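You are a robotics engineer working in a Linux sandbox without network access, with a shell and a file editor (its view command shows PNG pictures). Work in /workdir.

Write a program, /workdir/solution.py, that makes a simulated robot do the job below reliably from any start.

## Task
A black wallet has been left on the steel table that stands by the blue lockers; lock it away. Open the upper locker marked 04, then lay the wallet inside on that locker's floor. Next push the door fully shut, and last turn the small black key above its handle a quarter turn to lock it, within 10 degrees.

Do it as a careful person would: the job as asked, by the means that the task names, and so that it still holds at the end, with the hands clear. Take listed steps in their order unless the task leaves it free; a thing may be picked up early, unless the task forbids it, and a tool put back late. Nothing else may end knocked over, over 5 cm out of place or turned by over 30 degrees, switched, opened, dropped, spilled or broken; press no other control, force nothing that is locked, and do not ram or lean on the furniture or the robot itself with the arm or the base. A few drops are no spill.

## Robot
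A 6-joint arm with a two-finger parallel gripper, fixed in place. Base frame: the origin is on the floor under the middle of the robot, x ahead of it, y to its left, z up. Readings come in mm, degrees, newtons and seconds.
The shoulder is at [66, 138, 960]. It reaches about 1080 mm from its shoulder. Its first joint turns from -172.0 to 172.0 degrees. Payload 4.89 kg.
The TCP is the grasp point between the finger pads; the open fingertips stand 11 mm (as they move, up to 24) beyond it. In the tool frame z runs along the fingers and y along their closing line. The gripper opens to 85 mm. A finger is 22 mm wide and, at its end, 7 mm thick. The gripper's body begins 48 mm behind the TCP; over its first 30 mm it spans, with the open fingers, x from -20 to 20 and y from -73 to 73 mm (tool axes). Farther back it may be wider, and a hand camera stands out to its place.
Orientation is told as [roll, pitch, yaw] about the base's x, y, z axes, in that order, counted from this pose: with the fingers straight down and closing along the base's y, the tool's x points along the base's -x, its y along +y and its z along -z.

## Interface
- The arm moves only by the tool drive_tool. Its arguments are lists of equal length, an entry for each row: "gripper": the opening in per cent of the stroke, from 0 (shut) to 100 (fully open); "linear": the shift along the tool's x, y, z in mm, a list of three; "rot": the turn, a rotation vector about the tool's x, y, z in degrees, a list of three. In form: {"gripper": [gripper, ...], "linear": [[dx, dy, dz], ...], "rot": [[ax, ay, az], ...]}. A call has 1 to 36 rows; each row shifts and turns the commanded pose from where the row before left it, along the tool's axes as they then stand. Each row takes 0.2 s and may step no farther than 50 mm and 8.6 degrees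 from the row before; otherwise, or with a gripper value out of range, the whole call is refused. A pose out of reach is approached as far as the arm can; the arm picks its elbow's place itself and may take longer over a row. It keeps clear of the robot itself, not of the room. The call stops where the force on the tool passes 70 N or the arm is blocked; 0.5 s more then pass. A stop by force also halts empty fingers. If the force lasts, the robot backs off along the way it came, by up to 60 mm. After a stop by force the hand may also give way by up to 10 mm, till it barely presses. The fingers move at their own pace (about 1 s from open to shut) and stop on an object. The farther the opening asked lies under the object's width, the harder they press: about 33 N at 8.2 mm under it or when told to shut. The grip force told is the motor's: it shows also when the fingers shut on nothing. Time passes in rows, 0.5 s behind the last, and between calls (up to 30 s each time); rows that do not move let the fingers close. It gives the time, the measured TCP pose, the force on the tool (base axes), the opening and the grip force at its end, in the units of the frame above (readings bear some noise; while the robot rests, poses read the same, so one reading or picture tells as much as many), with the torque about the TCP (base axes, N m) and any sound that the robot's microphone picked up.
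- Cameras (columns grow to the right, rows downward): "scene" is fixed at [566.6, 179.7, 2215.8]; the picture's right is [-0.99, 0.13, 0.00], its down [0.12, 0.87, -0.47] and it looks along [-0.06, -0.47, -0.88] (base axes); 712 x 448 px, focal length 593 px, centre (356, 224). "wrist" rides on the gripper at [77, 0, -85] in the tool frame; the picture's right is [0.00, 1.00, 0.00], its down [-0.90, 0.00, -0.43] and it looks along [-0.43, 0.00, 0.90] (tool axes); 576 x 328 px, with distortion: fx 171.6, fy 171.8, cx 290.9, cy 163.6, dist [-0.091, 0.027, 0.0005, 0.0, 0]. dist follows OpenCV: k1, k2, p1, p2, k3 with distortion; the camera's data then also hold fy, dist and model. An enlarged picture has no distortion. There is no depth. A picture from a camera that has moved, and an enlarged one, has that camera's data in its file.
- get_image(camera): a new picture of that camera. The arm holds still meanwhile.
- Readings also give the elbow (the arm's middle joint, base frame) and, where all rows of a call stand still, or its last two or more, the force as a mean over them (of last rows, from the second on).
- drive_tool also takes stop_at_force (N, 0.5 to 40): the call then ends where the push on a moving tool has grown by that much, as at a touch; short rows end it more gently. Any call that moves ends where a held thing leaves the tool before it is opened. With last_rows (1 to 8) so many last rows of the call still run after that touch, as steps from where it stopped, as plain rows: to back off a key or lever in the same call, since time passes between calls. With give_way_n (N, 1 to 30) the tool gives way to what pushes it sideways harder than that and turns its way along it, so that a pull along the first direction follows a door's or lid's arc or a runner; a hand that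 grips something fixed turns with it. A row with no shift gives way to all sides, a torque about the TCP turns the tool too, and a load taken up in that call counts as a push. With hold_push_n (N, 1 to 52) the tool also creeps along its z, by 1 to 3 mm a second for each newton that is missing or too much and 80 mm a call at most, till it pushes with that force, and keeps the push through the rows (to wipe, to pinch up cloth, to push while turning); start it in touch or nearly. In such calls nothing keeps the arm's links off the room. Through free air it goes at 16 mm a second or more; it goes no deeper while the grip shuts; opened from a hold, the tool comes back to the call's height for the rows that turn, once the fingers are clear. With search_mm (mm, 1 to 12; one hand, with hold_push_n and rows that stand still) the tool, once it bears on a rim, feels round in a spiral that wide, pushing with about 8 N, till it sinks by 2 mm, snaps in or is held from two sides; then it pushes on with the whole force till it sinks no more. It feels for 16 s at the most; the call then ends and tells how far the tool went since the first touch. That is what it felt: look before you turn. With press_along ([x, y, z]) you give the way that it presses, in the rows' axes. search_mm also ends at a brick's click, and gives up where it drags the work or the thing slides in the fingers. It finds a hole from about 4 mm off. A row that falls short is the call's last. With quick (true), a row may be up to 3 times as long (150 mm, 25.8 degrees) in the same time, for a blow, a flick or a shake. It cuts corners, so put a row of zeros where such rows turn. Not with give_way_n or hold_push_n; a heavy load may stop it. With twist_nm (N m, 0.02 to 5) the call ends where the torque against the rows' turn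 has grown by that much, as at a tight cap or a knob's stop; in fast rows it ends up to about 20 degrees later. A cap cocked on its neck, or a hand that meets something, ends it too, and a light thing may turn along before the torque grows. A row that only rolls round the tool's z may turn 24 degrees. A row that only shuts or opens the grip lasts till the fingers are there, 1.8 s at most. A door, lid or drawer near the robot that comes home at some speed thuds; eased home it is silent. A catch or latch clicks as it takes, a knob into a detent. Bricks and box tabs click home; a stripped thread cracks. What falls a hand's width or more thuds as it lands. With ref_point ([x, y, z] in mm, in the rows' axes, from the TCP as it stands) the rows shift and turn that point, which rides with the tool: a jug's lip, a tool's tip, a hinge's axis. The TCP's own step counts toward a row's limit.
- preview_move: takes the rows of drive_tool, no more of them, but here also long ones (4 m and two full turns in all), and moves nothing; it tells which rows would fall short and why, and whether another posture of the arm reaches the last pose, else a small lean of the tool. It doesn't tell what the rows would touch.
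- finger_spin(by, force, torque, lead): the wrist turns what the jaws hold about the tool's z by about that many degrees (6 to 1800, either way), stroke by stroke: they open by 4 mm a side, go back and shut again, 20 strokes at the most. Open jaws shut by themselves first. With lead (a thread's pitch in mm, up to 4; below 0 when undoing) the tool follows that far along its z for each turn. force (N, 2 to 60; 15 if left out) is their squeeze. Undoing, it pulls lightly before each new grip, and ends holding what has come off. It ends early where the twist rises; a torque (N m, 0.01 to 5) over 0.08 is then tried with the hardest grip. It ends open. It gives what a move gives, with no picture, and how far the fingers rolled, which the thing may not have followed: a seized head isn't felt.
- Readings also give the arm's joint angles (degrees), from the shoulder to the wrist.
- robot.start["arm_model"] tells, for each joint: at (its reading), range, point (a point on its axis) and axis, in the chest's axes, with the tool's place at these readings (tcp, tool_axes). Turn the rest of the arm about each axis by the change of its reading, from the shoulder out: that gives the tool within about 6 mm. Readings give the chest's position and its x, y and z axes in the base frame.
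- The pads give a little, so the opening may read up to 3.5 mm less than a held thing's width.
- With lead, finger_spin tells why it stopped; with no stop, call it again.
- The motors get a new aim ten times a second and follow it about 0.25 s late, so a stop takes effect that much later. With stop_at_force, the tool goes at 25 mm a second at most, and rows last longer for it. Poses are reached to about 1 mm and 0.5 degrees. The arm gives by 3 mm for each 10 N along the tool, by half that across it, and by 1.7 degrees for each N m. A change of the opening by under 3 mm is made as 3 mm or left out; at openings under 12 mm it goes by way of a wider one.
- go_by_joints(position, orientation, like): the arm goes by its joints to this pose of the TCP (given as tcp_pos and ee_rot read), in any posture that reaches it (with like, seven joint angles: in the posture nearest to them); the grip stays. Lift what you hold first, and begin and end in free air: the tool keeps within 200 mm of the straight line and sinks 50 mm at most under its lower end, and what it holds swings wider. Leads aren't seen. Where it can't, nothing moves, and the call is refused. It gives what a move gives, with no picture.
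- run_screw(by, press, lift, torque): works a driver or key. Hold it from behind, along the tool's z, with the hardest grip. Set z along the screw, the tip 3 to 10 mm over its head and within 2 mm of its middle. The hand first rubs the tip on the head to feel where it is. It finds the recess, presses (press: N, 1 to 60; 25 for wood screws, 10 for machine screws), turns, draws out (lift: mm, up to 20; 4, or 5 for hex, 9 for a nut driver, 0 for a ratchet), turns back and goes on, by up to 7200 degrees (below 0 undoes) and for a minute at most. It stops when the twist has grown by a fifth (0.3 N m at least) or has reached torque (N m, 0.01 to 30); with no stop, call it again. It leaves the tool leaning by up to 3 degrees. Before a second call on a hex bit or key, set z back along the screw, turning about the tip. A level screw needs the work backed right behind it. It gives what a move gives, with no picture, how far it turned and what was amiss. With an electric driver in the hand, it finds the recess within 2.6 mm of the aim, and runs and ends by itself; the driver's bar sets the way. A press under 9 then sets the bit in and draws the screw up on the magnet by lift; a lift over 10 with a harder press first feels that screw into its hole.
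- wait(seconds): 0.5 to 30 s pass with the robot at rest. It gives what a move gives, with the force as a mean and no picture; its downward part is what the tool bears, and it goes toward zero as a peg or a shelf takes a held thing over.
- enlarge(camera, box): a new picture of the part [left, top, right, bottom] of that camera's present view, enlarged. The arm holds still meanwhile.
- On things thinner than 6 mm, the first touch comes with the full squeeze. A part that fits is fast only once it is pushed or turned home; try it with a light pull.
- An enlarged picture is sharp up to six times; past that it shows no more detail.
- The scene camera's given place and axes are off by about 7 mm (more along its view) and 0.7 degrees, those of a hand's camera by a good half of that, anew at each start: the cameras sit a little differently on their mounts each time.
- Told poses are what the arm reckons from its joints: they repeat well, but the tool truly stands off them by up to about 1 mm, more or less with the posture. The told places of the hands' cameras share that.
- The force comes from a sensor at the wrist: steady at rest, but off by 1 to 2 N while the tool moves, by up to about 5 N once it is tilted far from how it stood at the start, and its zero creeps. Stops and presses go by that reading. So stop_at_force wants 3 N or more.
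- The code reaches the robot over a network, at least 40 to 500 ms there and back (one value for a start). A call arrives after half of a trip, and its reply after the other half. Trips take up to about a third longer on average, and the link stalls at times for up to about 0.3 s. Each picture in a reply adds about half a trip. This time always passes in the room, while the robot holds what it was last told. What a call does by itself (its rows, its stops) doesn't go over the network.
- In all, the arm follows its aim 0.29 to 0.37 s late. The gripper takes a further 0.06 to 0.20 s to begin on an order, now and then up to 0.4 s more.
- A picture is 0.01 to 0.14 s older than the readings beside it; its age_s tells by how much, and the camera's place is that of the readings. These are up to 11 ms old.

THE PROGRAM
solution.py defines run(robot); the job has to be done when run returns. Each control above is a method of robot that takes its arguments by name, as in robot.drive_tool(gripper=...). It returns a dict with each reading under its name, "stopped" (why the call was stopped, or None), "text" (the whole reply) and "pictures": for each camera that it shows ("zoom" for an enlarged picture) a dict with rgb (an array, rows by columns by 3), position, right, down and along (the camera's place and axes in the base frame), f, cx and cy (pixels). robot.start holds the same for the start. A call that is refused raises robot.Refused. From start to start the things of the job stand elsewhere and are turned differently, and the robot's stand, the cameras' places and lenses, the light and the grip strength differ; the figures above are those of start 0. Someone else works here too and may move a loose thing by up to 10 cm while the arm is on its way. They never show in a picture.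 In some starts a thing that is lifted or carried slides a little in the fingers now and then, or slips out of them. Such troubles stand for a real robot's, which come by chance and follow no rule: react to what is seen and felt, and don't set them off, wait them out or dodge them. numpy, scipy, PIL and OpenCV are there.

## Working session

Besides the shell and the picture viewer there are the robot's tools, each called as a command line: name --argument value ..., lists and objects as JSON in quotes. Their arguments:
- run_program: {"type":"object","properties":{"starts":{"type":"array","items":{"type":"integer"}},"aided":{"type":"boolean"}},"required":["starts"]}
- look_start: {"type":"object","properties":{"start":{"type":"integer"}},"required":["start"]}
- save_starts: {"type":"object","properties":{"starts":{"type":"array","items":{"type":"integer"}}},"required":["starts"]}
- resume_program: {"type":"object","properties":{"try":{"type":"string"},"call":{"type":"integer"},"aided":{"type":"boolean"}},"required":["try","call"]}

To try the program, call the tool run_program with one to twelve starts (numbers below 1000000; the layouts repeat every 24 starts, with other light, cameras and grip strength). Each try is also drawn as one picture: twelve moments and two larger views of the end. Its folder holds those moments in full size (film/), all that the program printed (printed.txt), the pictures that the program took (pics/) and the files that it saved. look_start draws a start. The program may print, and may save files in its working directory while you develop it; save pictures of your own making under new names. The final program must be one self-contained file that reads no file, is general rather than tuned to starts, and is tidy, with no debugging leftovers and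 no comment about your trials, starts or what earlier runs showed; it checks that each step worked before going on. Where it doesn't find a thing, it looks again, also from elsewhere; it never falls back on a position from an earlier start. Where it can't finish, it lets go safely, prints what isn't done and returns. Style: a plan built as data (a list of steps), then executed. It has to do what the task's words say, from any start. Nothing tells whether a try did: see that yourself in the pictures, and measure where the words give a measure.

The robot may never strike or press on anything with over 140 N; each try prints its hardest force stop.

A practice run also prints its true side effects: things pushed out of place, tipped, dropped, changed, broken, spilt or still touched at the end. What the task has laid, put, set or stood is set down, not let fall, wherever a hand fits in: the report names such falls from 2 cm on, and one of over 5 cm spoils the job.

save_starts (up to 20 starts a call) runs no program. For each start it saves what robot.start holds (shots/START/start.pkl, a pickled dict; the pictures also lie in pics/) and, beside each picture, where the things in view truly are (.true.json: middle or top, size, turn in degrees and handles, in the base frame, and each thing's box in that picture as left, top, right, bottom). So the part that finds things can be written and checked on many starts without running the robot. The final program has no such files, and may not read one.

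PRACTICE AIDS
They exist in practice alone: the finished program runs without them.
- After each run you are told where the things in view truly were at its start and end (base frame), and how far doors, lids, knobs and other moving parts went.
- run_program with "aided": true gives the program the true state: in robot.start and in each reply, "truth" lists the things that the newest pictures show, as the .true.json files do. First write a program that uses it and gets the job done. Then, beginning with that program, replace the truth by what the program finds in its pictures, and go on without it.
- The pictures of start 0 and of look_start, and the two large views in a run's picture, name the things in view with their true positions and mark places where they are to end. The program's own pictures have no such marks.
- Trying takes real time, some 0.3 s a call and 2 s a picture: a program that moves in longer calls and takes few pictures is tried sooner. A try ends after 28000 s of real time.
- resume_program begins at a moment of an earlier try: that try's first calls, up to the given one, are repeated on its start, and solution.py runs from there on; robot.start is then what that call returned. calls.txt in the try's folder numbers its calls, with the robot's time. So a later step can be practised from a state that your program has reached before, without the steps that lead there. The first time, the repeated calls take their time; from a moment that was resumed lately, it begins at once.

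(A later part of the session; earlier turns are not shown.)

run_program --starts '[0,1,3]' --aided true

```text
start 0: the program ran to its end; ended at 507 s after 246 calls; force stops 0; side effects: none; picture: runs/021_start0/film.png
truly, at the start (base frame, mm): top right locker door middle [726.0, -317.0, 1357.0], turned to 0.0 degrees (shut 0.0, open 105.0); wallet middle [344.0, -808.0, 889.0], turned -7.0 degrees; top right locker key middle [655.0, -383.0, 1437.0], turned to 0.0 degrees (shut 90.0, open 0.0)
truly, at the end (base frame, mm): top right locker door middle [726.0, -317.0, 1357.0], turned to 0.0 degrees (shut 0.0, open 105.0); top right locker key middle [651.0, -387.0, 1442.0], turned to 90.0 degrees (shut 90.0, open 0.0); top left locker key middle [867.0, -171.0, 1437.0], turned to 0.0 degrees (shut 90.0, open 0.0); top left locker door middle [939.0, -105.0, 1357.0], turned to 0.0 degrees (shut 0.0, open 105.0)
truly, parts that move: top right locker door turns from 0 (shut) to 105 (open) degrees: 0 at the start, 0 to 86.8 on the way, 0 at the end; top right locker key turns from 90 (shut) to 0 (open) degrees: 0 at the start, 0 to 90 on the way, 90 at the end; top left locker key turns from 90 (shut) to 0 (open) degrees: 0 at the start, 0 to 0 on the way, 0 at the end; top left locker door turns from 0 (shut) to 105 (open) degrees: 0 at the start, 0 to 0 on the way, 0 at the end; spotting table spray button slides from 0 (shut) to 4 (open) mm: -0 at the start, -0 to -0 on the way, -0 at the end; bottom right locker key turns from 90 (shut) to 0 (open) degrees: 0 at the start, 0 to 0 on the way, 0 at the end; bottom left locker key turns from 90 (shut) to 0 (open) degrees: 0 at the start, 0 to 0 on the way, 0 at the end
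Trouble injected: handle lost
Trouble with 'pull door 04 ajar': the door did not follow the hand.
Trouble injected: belief
Trouble injected: edge belief
Trouble with 'pick up the wallet': the wallet does not lie over the edge.
Trouble injected: drop over table
Trouble injected: drop in locker
Trouble injected: key half
Trouble with 'turn the key': the key did not make its quarter turn.
Done: the wallet is locked in locker 04.

start 1: the program ran to its end; ended at 165 s after 36 calls; force stops 0; side effects: none; picture: runs/021_start1/film.png
truly, at the start (base frame, mm): top right locker door middle [588.0, 139.0, 1357.0], turned to 0.0 degrees (shut 0.0, open 105.0); wallet middle [751.0, -388.0, 889.0], turned 12.0 degrees; top right locker key middle [584.0, 42.0, 1437.0], turned to 0.0 degrees (shut 90.0, open 0.0); top left locker door middle [588.0, 439.0, 1357.0], turned to 0.0 degrees (shut 0.0, open 105.0)
truly, at the end (base frame, mm): top right locker door middle [547.0, 143.0, 1357.0], turned to 18.3 degrees (shut 0.0, open 105.0); wallet middle [751.0, -388.0, 889.0], turned 12.0 degrees; top right locker key middle [513.0, 52.0, 1437.0], turned to 0.0 degrees (shut 90.0, open 0.0); top left locker key middle [584.0, 342.0, 1437.0], turned to 0.0 degrees (shut 90.0, open 0.0); top left locker door middle [588.0, 439.0, 1357.0], turned to 0.0 degrees (shut 0.0, open 105.0)
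truly, parts that move: top right locker door turns from 0 (shut) to 105 (open) degrees: 0 at the start, 0 to 18.3 on the way, 18.3 at the end; top right locker key turns from 90 (shut) to 0 (open) degrees: 0 at the start, 0 to 0 on the way, 0 at the end; top left locker door turns from 0 (shut) to 105 (open) degrees: 0 at the start, 0 to 0 on the way, 0 at the end; top left locker key turns from 90 (shut) to 0 (open) degrees: 0 at the start, 0 to 0 on the way, 0 at the end
Trouble injected: handle lost
Trouble with 'pull door 04 ajar': the door did not follow the hand.
Trouble with 'pull door 04 ajar': there is no free path for the arm.
Trouble with 'pull door 04 ajar': there is no free path for the arm.
Trouble with 'pull door 04 ajar': there is no free path for the arm.
Not done: pull door 04 ajar; swing the door wide open; slide the wallet over the table's edge; pick up the wallet; set the wallet on the locker's floor; slide the wallet in; push the door shut; turn the key; draw the hand back.

start 3: the program ran to its end; ended at 444 s after 241 calls; force stops 0; side effects: wallet on the floor; picture: runs/021_start3/film.png
truly, at the start (base frame, mm): top right locker door middle [638.0, 189.0, 1357.0], turned to 0.0 degrees (shut 0.0, open 105.0); wallet middle [679.0, -368.0, 889.0], turned -97.0 degrees; top right locker key middle [634.0, 92.0, 1437.0], turned to 0.0 degrees (shut 90.0, open 0.0); top left locker key middle [634.0, 392.0, 1437.0], turned to 0.0 degrees (shut 90.0, open 0.0); top left locker door middle [638.0, 489.0, 1357.0], turned to 0.0 degrees (shut 0.0, open 105.0)
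truly, at the end (base frame, mm): top right locker door middle [502.0, 303.0, 1357.0], turned to 86.8 degrees (shut 0.0, open 105.0); top right locker floor top [861.0, 190.0, 935.0], turned -90.0 degrees; top right locker key middle [405.0, 301.0, 1437.0], turned to 0.0 degrees (shut 90.0, open 0.0); top left locker door middle [638.0, 489.0, 1357.0], turned to 0.0 degrees (shut 0.0, open 105.0); top left locker key middle [634.0, 392.0, 1437.0], turned to 0.0 degrees (shut 90.0, open 0.0)
truly, parts that move: top right locker door turns from 0 (shut) to 105 (open) degrees: 0 at the start, 0 to 86.8 on the way, 86.8 at the end; top right locker key turns from 90 (shut) to 0 (open) degrees: 0 at the start, 0 to 0 on the way, 0 at the end; top left locker key turns from 90 (shut) to 0 (open) degrees: 0 at the start, 0 to 0 on the way, 0 at the end; top left locker door turns from 0 (shut) to 105 (open) degrees: 0 at the start, 0 to 0 on the way, 0 at the end; spotting table spray button slides from 0 (shut) to 4 (open) mm: -0 at the start, -0 to -0 on the way, -0 at the end
Trouble injected: handle lost
Trouble with 'pull door 04 ajar': the door did not follow the hand.
Trouble with 'pull door 04 ajar': the handle is not between the fingers.
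Trouble injected: belief
Trouble injected: edge belief
Trouble with 'pick up the wallet': the wallet does not lie over the edge.
Trouble injected: drop over table
Trouble with 'pick up the wallet': the wallet slipped out.
Trouble with 'slide the wallet over the table's edge': the wallet is not in sight.
Trouble with 'slide the wallet over the table's edge': the wallet is not in sight.
Trouble with 'slide the wallet over the table's edge': the wallet is not in sight.
Trouble with 'slide the wallet over the table's edge': the wallet is not in sight.
Not done: slide the wallet over the table's edge; pick up the wallet; set the wallet on the locker's floor; slide the wallet in; push the door shut; turn the key; draw the hand back.
```

```bash
cd /workdir; ls; ls src dev; wc -l src/*.py; cat dev/build.sh
```

```text
__pycache__
dev
pics
runs
shots
solution.py
src
start0
survey.py
survey2.py
dev:
__pycache__
base.py
build.sh
devsay.py
dry.py
exp1.py
exp2.py
exp3.py
exp4.py
fake.py
faults.py
job_old.txt
lib.py
mont.py
moved.py
off1.py
off2.py
off3.py
plan.py
reach.py
slip.py
tools.py
wstat.py

src:
10_head.py
20_plan.py
25_sight.py
30_arm.py
90_job.py
  142 src/10_head.py
  268 src/20_plan.py
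  211 src/25_sight.py
  105 src/30_arm.py
  534 src/90_job.py
 1260 total
#!/bin/bash
# build.sh [experiment file]
cd /workdir
if [ -n "$1" ]; then cat $(ls src/*.py | grep -v 90_) dev/devsay.py "$1" > solution.py; else cat src/*.py dev/devsay.py > solution.py; fi
python3 -m py_compile solution.py
```

```bash
cd /workdir; cat src/10_head.py src/20_plan.py
```

```text
"""Lock the wallet away in locker 04.

The wallet is wider than the gripper opens, so it is slid over the table's
edge, pinched by its faces, set on the front of the locker's floor and slid in.

Lengths are in mm and angles in degrees.  Furniture is described in the locker
frame: its origin lies on the floor under the hinge of door 04, x runs into the
locker, y to the left and z up.  Where that frame stands is found by camera.
"""
import copy
from collections import Counter, namedtuple

import cv2
import numpy as np
from scipy import ndimage, optimize
from scipy.spatial.transform import Rotation

UP = np.array([0.0, 0.0, 1.0])
TOOL_DOWN = np.diag([-1.0, 1.0, -1.0])
TOOL_LEVEL = np.array([[0.0, 0.0, 1.0], [0.0, -1.0, 0.0], [1.0, 0.0, 0.0]])

# The hand.
FULL_OPENING = 85.0
TIP_REACH = 24.0                # shut fingertips beyond the TCP
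TIP_HALF = (11.0, 7.0)          # half the shut fingertips, along tool x and y
MOUNT_PLAY = np.array([3, 3, 5, 0.3, 0.3, 0.3])     # of its camera: shift and turn

# The furniture and the wallet.
DOOR_WIDTH, DOOR_THICKNESS, DOOR_PITCH = 258.0, 20.0, 300.0
LOCKER_FLOOR, DOOR_TOP = 935.0, 1781.0
DOORS = [((left - 256, left), heights)              # y and z of the blue; 04 comes first
         for heights in ((937.5, 1779.0), (71.0, 913.0)) for left in (0.0, DOOR_PITCH)]
HANDLE = np.array([-42.0, -226.0, 1338.0])
KEY = np.array([-27.0, -226.0, 1442.0])
TABLE_TOP, TABLE_FRONT, TABLE_BACK = 880.0, -90.0, 340.0
TABLE_RIGHT, TABLE_LEFT = -1110.0, -315.0
WALLET = np.array([110.0, 92.0, 18.0])

ROOM_BOXES = [
    ((0, 450), (0, 330), (0, 1800)),                # left pair of lockers
    ((0, 450), (-279, -DOOR_WIDTH), (0, 1800)),     # right side wall
    ((0, 450), (-279, 0), (0, LOCKER_FLOOR)),       # locker under 04
    ((-50, 0), (62, 86), (1280, 1460)),             # neighbour's handle and key
    ((TABLE_FRONT, TABLE_BACK), (TABLE_RIGHT, TABLE_LEFT), (840, TABLE_TOP)),
    ((-10, TABLE_BACK), (TABLE_RIGHT, TABLE_LEFT), (0, 840)),
    ((-300, 450), (345, 500), (0, 2400)),           # side wall of the room
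    ((450, 600), (-2500, 500), (0, 2400)),          # back wall
    ((-2000, -1250), (-2500, 900), (0, 2400)),      # cabinet across the aisle
]
ROOM_RODS = [
    ((120, -650, 1065), (120, -650, 1210), 16),     # spray nozzle
    ((120, -650, 1215), (350, -950, 1215), 14),     # its pipe
    ((260, -1030, 880), (260, -1030, 1050), 45),    # bottle
    ((30, -970, 870), (30, -970, 880), 30),         # spray button
]
DOOR_BOXES = [
    ((0, DOOR_THICKNESS), (-DOOR_WIDTH, 0), (LOCKER_FLOOR, DOOR_TOP)),
    ((-50, 0), (-236, -216), (1280, 1460)),         # handle and key
    ((20, 45), (-240, -212), (1400, 1460)),         # lock
]
STAND_BOXES = [((-140, 170), (-205, 180), (0, 810)),            # base frame
               ((-115, 25), (-260, -120), (1520, 1630))]
STAND_RODS = [((-80, -172, 800), (-72, -180, 1520), 32)]


class Failed(Exception):
    """A step did not work out."""


# ---------------------------------------------------------------- geometry

def unit(v):
    v = np.asarray(v, float)
    return v / np.linalg.norm(v, axis=-1, keepdims=True)


def dot(a, b):
    return (a * b).sum(-1)


def vec(*parts):
    return np.stack(np.broadcast_arrays(*parts), -1).astype(float)


def spin(points, degrees):
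    """Points turned about the vertical."""
    points = np.asarray(points, float)
    c, s = np.cos(np.radians(degrees)), np.sin(np.radians(degrees))
    x, y, z = points[..., 0], points[..., 1], points[..., 2]
    return vec(c * x - s * y, s * x + c * y, z)


def angle_between(a, b):
    return np.degrees(Rotation.from_matrix(a.T @ b).magnitude())


def box_distance(points, box):
    gaps = [np.maximum(low - points[..., i], points[..., i] - high)
            for i, (low, high) in enumerate(box)]
    outside = np.sqrt(sum(np.maximum(gap, 0) ** 2 for gap in gaps))
    return outside + np.minimum(np.maximum.reduce(gaps), 0)


def rod_distance(points, a, b, radius):
    a, b = np.array(a, float), np.array(b, float)
    along = np.clip((points - a) @ (b - a) / ((b - a) @ (b - a)), 0, 1)
    return np.linalg.norm(points - a - along[..., None] * (b - a), axis=-1) - radius


class Frame:
    """Where the locker frame stands in the base frame."""

    def __init__(self, x, y, yaw):
        self.origin, self.yaw = np.array([x, y, 0.0]), yaw

    def point(self, local):
        return self.origin + spin(local, self.yaw)

    def way(self, local):
        return spin(local, self.yaw)

    def local(self, point):
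        return spin(point - self.origin, -self.yaw)

    def on_door(self, local, opened):
        return self.point(spin(local, -opened))

    def tool(self, yaw=0.0, pitch=0.0, roll=0.0):
        """Tool axes, counted from: pointing into the locker, camera on top."""
        angles = vec(yaw + self.yaw, pitch, roll)
        turns = Rotation.from_euler("ZYX", angles.reshape(-1, 3), degrees=True)
        return (turns.as_matrix() @ TOOL_LEVEL).reshape(angles.shape[:-1] + (3, 3))


def tip_at(point, axes, toward):
    """TCP that brings the shut fingertips, moving toward, to touch at point."""
    lead = np.einsum("...ij,...i->...j", axes, np.broadcast_to(toward, axes.shape[:-1]))
    corner = vec(TIP_HALF[0] * np.clip(5 * lead[..., 0], -1, 1),
                 TIP_HALF[1] * np.clip(5 * lead[..., 1], -1, 1), TIP_REACH)
    return point - np.einsum("...ij,...j->...i", axes, corner)


# ---------------------------------------------------------------- planning

class Kinematics:
    """The arm in closed form, with the wrist bent so that the hand hangs low."""

    JOINTS = [0, 1, 3, 4, 5, 6]

    def __init__(self, start):
        model = start["arm_model"]
        point = np.array(model["point"])[self.JOINTS]
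        axis = unit(np.array(model["axis"])[self.JOINTS])
        flat = point - np.outer(point @ axis[1], axis[1])
        self.base = point[0] + start["chest position"]
        self.upper = np.linalg.norm(flat[2] - flat[1])
        self.fore = np.linalg.norm(flat[3] - flat[2])
        self.offset = (point[4] - point[0]) @ axis[1]
        self.link = abs((point[5] - point[4]) @ axis[4])
        self.hand = (model["tcp"] - point[4]) @ axis[5]
        self.low, self.high = np.array(model["range"])[self.JOINTS].T
        self.low[2] = 10                    # stay off the stretched elbow

    def forward(self, joints):
        j = np.radians(np.atleast_2d(joints)).T[:, :, None]
        out = np.hstack([np.cos(j[0]), np.sin(j[0]), 0 * j[0]])
        side = np.cross(UP, out)

        def leaning(angle):
            return out * np.sin(angle) + UP * np.cos(angle)

        elbow = self.base + self.upper * leaning(j[1])
        fore = elbow + self.fore * leaning(j[1] + j[2])
        link = leaning(j[1] + j[2] - j[3] + np.pi / 2)
        wrist = fore + self.offset * side + self.link * link
        z = side * np.cos(j[4]) + np.cross(side, link) * np.sin(j[4])
        x = -link * np.cos(j[5]) - np.cross(z, link) * np.sin(j[5])
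        return dict(out=out, side=side, elbow=elbow, fore=fore, link=link, wrist=wrist,
                    tcp=wrist + self.hand * z, axes=np.stack([x, np.cross(z, x), z], -1))

    def inverse(self, tcp, axes):
        """Joint angles for tool poses; NaN where out of reach."""
        x, z = axes[..., 0], axes[..., 2]
        wrist = tcp - self.hand * z - self.base
        with np.errstate(invalid="ignore", divide="ignore"):
            j0 = (np.arctan2(wrist[..., 1], wrist[..., 0])
                  - np.arcsin(self.offset / np.hypot(wrist[..., 0], wrist[..., 1])))
            out = vec(np.cos(j0), np.sin(j0), 0)
            side = np.cross(UP, out)
            link = unit(np.cross(side, z))
            fore = wrist - self.link * link
            ahead, up = dot(fore, out), fore[..., 2]
            j2 = np.arccos((ahead ** 2 + up ** 2 - self.upper ** 2 - self.fore ** 2)
                           / (2 * self.upper * self.fore))
            j1 = np.arctan2(ahead, up) - np.arctan2(self.fore * np.sin(j2),
                                                    self.upper + self.fore * np.cos(j2))
            j3 = j1 + j2 + np.pi / 2 - np.arctan2(dot(link, out), link[..., 2])
            j4 = -np.arccos(dot(z, side))
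            j5 = np.arctan2(-dot(x, np.cross(z, link)), -dot(x, link))
        joints = np.degrees(vec(j0, j1, j2, j3, j4, j5))
        joints[..., 3] = (joints[..., 3] - self.low[3] + 10) % 360 + self.low[3] - 10
        return joints


def beads(a, b, radius, count):
    return [(a + (b - a) * t, radius) for t in np.linspace(0, 1, count)]


def packed(balls):
    return np.stack([c for c, _ in balls], 1), np.array([r for _, r in balls])


def least_gap(balls, others):
    (a, a_radii), (b, b_radii) = packed(balls), packed(others)
    squares = dot(a, a)[:, :, None] + dot(b, b)[:, None] - 2 * a @ b.transpose(0, 2, 1)
    return (np.sqrt(np.abs(squares)) - a_radii[:, None] - b_radii).min((1, 2))


def hand_balls(opening, fingers=True, wallet=False):
    """The hand, and what it holds, as balls in the tool frame."""
    balls = [((84, 0, -99), 26), ((55, 0, -110), 18), ((-45, 0, -125), 20), ((0, 0, -65), 25)]
    for s in (-1, 1):
        balls.append(((0, s * (34 + opening / 5), -60), 22))
        if fingers:
            balls += [((0, s * (opening / 2 + 16), -30), 17),
                      ((0, s * (opening / 2 + 4), -5), 13),
                      ((0, s * (opening / 2 + 2), 12), 12)]
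    if wallet:
        balls += [((63 * np.cos(a), 0, 48 + 63 * np.sin(a)), 10)
                  for a in np.radians(np.arange(0, 360, 20))]
    return balls


Choice = namedtuple("Choice", "places axes settings")


class Planner:
    """Finds hand angles and paths that keep the arm off the room and itself."""

    def __init__(self, kinematics):
        self.kin = kinematics
        self.frame = None
        self.door = 0.0
        self.random = np.random.default_rng(0)

    def clearance(self, joints, hand, door=None, wallet=None):
        """The least room left, in mm; a degree short of a joint's end counts 3."""
        shape = np.shape(joints)[:-1]
        joints = np.reshape(joints, (-1, 6))
        door = np.broadcast_to(self.door if door is None else door, shape).reshape(-1, 1)
        result = np.full(len(joints), -500.0)
        valid = ~np.isnan(joints).any(1)
        if valid.any():
            result[valid] = self._clearance(joints[valid], hand, door[valid], wallet)
        return result.reshape(shape)

    def _clearance(self, joints, hand, door, wallet):
        kin, f = self.kin, self.kin.forward(joints)
        side, z = f["side"], f["axes"][..., 2]
        base, corner = kin.base + 0 * side, f["wrist"] - kin.link * f["link"]
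        upper = beads(base + 138 * side, f["elbow"] + 138 * side, 55, 7)
        inner = (upper + beads(f["elbow"] - 5 * side, f["elbow"] + 150 * side, 62, 3)
                 + beads(f["elbow"], f["fore"], 44, 7))
        outer = (beads(corner - 20 * f["link"], f["wrist"], 45, 3)
                 + beads(f["wrist"] - 20 * z, f["tcp"] - 95 * z, 43, 5)
                 + [(f["tcp"] + f["axes"] @ np.array(c, float), r) for c, r in hand])
        body = upper[:2] + beads(base - 150 * UP, base + 20 * UP, 64, 3)
        points, radii = packed(inner + beads(f["fore"] - 15 * side, corner, 45, 3) + outer)
        local = self.frame.local(points)
        on_door = spin(local, door)
        room = ([box_distance(local, box) for box in ROOM_BOXES]
                + [rod_distance(local, *rod) for rod in ROOM_RODS]
                + [box_distance(on_door, box) for box in DOOR_BOXES])
        if wallet is not None:
            room.append(box_distance(spin(local - wallet.centre, -wallet.yaw), np.outer(WALLET / 2, [-1, 1])))
        stand = ([box_distance(points, box) for box in STAND_BOXES]
                 + [rod_distance(points, *rod) for rod in STAND_RODS])
        limits = [
            (np.minimum.reduce(room) - radii).min(1),
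            2 * ((np.minimum.reduce(stand) - radii).min(1) - 12),   # the robot's own keep-outs
            2 * (least_gap(outer, body) - 32),
            least_gap(outer, inner[:-2]) - 10,
            3 * np.minimum(joints - kin.low, kin.high - joints).min(1),
            6 * (75 - np.abs(np.abs(joints[:, 4]) - 87)),           # off the straight wrist
            2 * (dot(f["wrist"] - base, f["out"]) - 45)]
        self.dev = room, radii, limits  # DEV
        return np.minimum.reduce(limits)

    def choose(self, motion, hand, variety=0.0, enough=30.0, least=4.0, **ranges):
        """Settings of a motion that leave room and lie near the liked ones.

        Each range is (low, liked, high); variety, up to 1, moves the liked values at random.
        motion(**settings) gives TCP places, tool axes and the door's angle along the motion."""
        low, liked, high = np.array(list(ranges.values()), float).T
        liked = liked + variety * (self.random.uniform(low, high) - liked)
        span = np.maximum(high - low, 1e-9)
        tries = np.vstack([liked, self.random.uniform(low, high, (600, len(low)))])
        for width in (0.15, 0.08, 0.05, 0.03, 0.0):
            tcp, axes, door = motion(**dict(zip(ranges, tries.T[:, :, None])))
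            joints = self.kin.inverse(tcp, axes)
            jump = np.nan_to_num(np.abs(np.diff(joints, axis=1)), nan=99).max((1, 2), initial=0)
            room = np.minimum(self.clearance(joints, hand, door).min(1), 3 * (45 - jump))
            odd = np.nan_to_num(np.abs(joints[..., 3] - joints[..., 1] - joints[..., 2] + 100).max(1))
            score = (np.minimum(room, enough) - np.maximum(odd - 60, 0) / 8
                     - 12 * np.linalg.norm((tries - liked) / span, axis=1))
            order = np.argsort(-score)[:10]
            best, best_room = tries[order[0]], room[order[0]]
            near = np.repeat(tries[order], 15, 0)
            near += width * (self.random.normal(size=near.shape) * span + liked - near)
            tries = np.vstack([tries[order], np.clip(near, low, high)])
        settings = dict(zip(ranges, best))
        tcp, axes, door = motion(**dict(zip(ranges, best[:, None])))
        axes = np.broadcast_to(axes, tcp.shape + (3,))
        dev_choice(self, settings, best_room, tcp, axes, door, hand)  # DEV
        if best_room < least:
            raise Failed("the arm has no room for that")
        return Choice(tcp, axes, settings)

    def crossing(self, start, hand):
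        """Two postures in open space, either side of the straight wrist."""
        liked = np.array([self.frame.yaw - 50, -15, 95, 20, 22, 0])
        tries = liked + self.random.uniform(-1, 1, (1500, 6)) * [45, 30, 35, 40, 0, 20]
        pairs = np.stack([tries, tries * [1, 1, 1, 1, -1, 1]], 1)
        room = np.minimum(self.clearance(pairs, hand).min(1), 60)
        return pairs[np.argmax(room - 0.05 * np.abs(tries - (liked + start) / 2).sum(1))]

    def route(self, start, goal, hand, wallet=None, level=False):
        """Joint waypoints from start to goal, or None; with level, the hand stays level."""
        ends = np.array([start, goal])
        end_room = np.maximum(self.clearance(ends, hand, wallet=wallet), -20)

        def spare(steps, margin):
            away = np.abs(steps[..., None, :] - ends).max(-1)
            need = np.minimum(margin, (end_room - 3 + away * margin / 50).min(-1))
            return self.clearance(steps, hand, wallet=wallet) - need

        for margin, turns in ((45.0, 120), (30.0, 200), (18.0, 300), (7.0, 1200)):
            def free_part(a, b):
                blocked = spare(np.linspace(a, b, int(np.abs(b - a).max() / 2.5) + 2), margin) < 0
                return (blocked.argmax() - 1) / (len(blocked) - 1) if blocked.any() else 1.0

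            path = self._grow(ends, free_part, level, turns)
            if path is not None:
                path = self._shorten(path, free_part)
                return path if margin >= 30 else self._widen(path, spare, level)
        return None

    def _grow(self, ends, free_part, level, turns):
        """Two random trees, grown from both ends until they meet."""
        trees = [[[ends[0]]], [[ends[1]]]]

        def extend(tree, target):
            path = tree[np.abs(np.array([p[-1] for p in tree]) - target).sum(1).argmin()]
            part = free_part(path[-1], target)
            if part > 0.1:
                share = 1 if part == 1 else 0.7 * part
                tree.append(path + [path[-1] + share * (target - path[-1])])
            return part

        if extend(trees[0], ends[1]) == 1:
            return trees[0][-1]
        for turn in range(turns):
            mine, other = trees[turn % 2], trees[1 - turn % 2]
            around = mine[self.random.integers(len(mine))][-1]
            target = around + self.random.normal(size=6) * self.random.uniform(6, 30)
            if level:
                target[3], target[5] = target[1] + target[2] - 90, ends[0][5]
            if extend(mine, target) > 0.1 and extend(other, mine[-1][-1]) == 1:
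                return trees[0][-1] + trees[1][-1][-2::-1]
        return None

    def _shorten(self, path, free_part):
        for _ in range(90):
            if len(path) < 3:
                break
            i, k = sorted(self.random.choice(len(path) - 1, 2, replace=False))
            a, b = (path[n] + (path[n + 1] - path[n]) * self.random.random() for n in (i, k))
            if free_part(path[i], path[k + 1]) == 1:
                path = path[:i + 1] + path[k + 1:]
            elif free_part(a, b) == 1:
                path = path[:i + 1] + [a, b] + path[k + 1:]
        return path

    def _widen(self, path, spare, level):
        """The path, bent away from the tight places."""
        path = np.vstack([np.linspace(a, b, int(np.abs(b - a).max() / 12) + 1, endpoint=False)
                          for a, b in zip(path, path[1:])] + path[-1:])
        share = np.linspace(0, 0.85, 5)[:, None, None, None]
        for _ in range(12):
            for i in range(1, len(path) - 1):
                nudge = self.random.normal(size=(14, 6)) * np.linspace(0, 2.5, 14)[:, None]
                if level:
                    nudge[:, 3], nudge[:, 5] = nudge[:, 1] + nudge[:, 2], 0
                tries = path[i] + nudge
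                legs = path[[i - 1, i + 1], None] - tries
                lack = np.maximum(-spare(tries + share * legs, 30.0), 0)
                path[i] = tries[np.argmin((lack ** 3).mean((0, 1)) + (legs ** 2).sum((0, 2)))]
        return list(path)

    def poses(self, path):
        """TCP places and tool axes in short steps along joint waypoints."""
        joints = []
        for a, b in zip(path, path[1:]):
            trace = self.kin.forward(np.linspace(a, b, 9))["tcp"]
            length = np.linalg.norm(np.diff(trace, axis=0), axis=1).sum()
            joints += list(np.linspace(a, b, int(max(np.abs(b - a).max() / 5, length / 36)) + 2)[1:])
        poses = self.kin.forward(np.array(joints))
        return poses["tcp"], poses["axes"]
```

```bash
cd /workdir; cat src/30_arm.py
```

```text
# ---------------------------------------------------------------- the robot

class Arm:
    """The robot's controls, by absolute poses."""

    def __init__(self, robot):
        self.robot, self.reading = robot, robot.start
        self.asked = min(self.opening, FULL_OPENING)

    @property
    def tcp(self):
        return np.array(self.reading["tcp_pos"], float)

    @property
    def axes(self):
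        turn = Rotation.from_euler("xyz", self.reading["ee_rot"], degrees=True)
        return turn.as_matrix() @ TOOL_DOWN

    @property
    def joints(self):
        return np.array(self.reading["joint angles"], float)[Kinematics.JOINTS]

    @property
    def opening(self):
        return self.reading["opening"]

    @property
    def force(self):
        return np.array(self.reading["contact_force"], float)

    def tip(self, toward):
        """The point with which the shut fingertips touch, moving toward."""
        return self.tcp - tip_at(np.zeros(3), self.axes, toward)

    def _rows(self, rows, **options):
        """Run rows of (shift, turn); tells whether they were stopped."""
        for first in range(0, len(rows), 36):
            shifts, turns = zip(*rows[first:first + 36])
            self.reading = self.robot.drive_tool(
                gripper=[100 * self.asked / FULL_OPENING] * len(shifts),
                linear=np.round(shifts, 3).tolist(), rot=np.round(turns, 4).tolist(), **options)
            dev_say(self, options)  # DEV
            if self.reading["stopped"]:
                return True
        return False

    def follow(self, places, axes, pace=40.0, rest=0, **options):
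        """Go through poses, pace mm a row at most; tells whether it was stopped."""
        here, held, rows = self.tcp, self.axes, []
        for place, wanted in zip(places, axes):
            turn = Rotation.from_matrix(held.T @ wanted).as_rotvec(degrees=True)
            count = int(max(np.linalg.norm(place - here) / pace, np.linalg.norm(turn) / 8)) + 1
            step = Rotation.from_rotvec(turn / count, degrees=True).as_matrix()
            for _ in range(count):
                rows.append((held.T @ (place - here) / count, turn / count))
                held = held @ step
            here = place
        return self._rows(rows + [(np.zeros(3), np.zeros(3))] * rest, **options)

    def move(self, place, axes=None, pace=30.0, within=6.0, **options):
        """Go straight to a pose through free air, and check the arrival."""
        axes = self.axes if axes is None else axes
        for _ in range(3):
            if self.follow([place], [axes], pace, **options):
                raise Failed("the hand met something: " + self.reading["stopped"])
            if np.linalg.norm(self.tcp - place) < within and angle_between(self.axes, axes) < within:
                return
        raise Failed("the arm falls short of its aim")

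    def shift(self, step, pace=30.0, **options):
        return self.follow([self.tcp + step], [self.axes], pace, **options)

    def touch(self, step, force=5.0, pace=3.0):
        """Go gently until something is felt; tells whether it was."""
        return self.shift(step, pace, stop_at_force=force)

    def press(self, way, force, step=(0.0, 0.0, 0.0), rest=0):
        """Keep pushing that way with a force, while the hand shifts by step."""
        self.shift(np.asarray(step), 30, rest=rest, hold_push_n=force,
                   press_along=(self.axes.T @ way).tolist())

    def grip(self, opening):
        if opening != self.asked:
            self.asked = opening
            self._rows([(np.zeros(3), np.zeros(3))])

    def settle(self):
        """The force at rest."""
        self.reading = self.robot.wait(seconds=0.5)
        return self.force

    def swap_posture(self, place, axes, joints):
        turn = Rotation.from_matrix(axes @ TOOL_DOWN).as_euler("xyz", degrees=True)
        self.reading = self.robot.go_by_joints(
            position=place.tolist(), orientation=turn.tolist(),
            like=np.insert(joints, 2, 0).tolist())
        dev_say(self, "joints")  # DEV

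    def view(self, mount):
        """A new picture of the wrist camera."""
        self.settle()
        picture = dev_picture(self, self.robot.get_image(camera="wrist"))  # DEV
        return View(picture).remounted(mount).masked(self.tcp, self.axes, self.opening)
```

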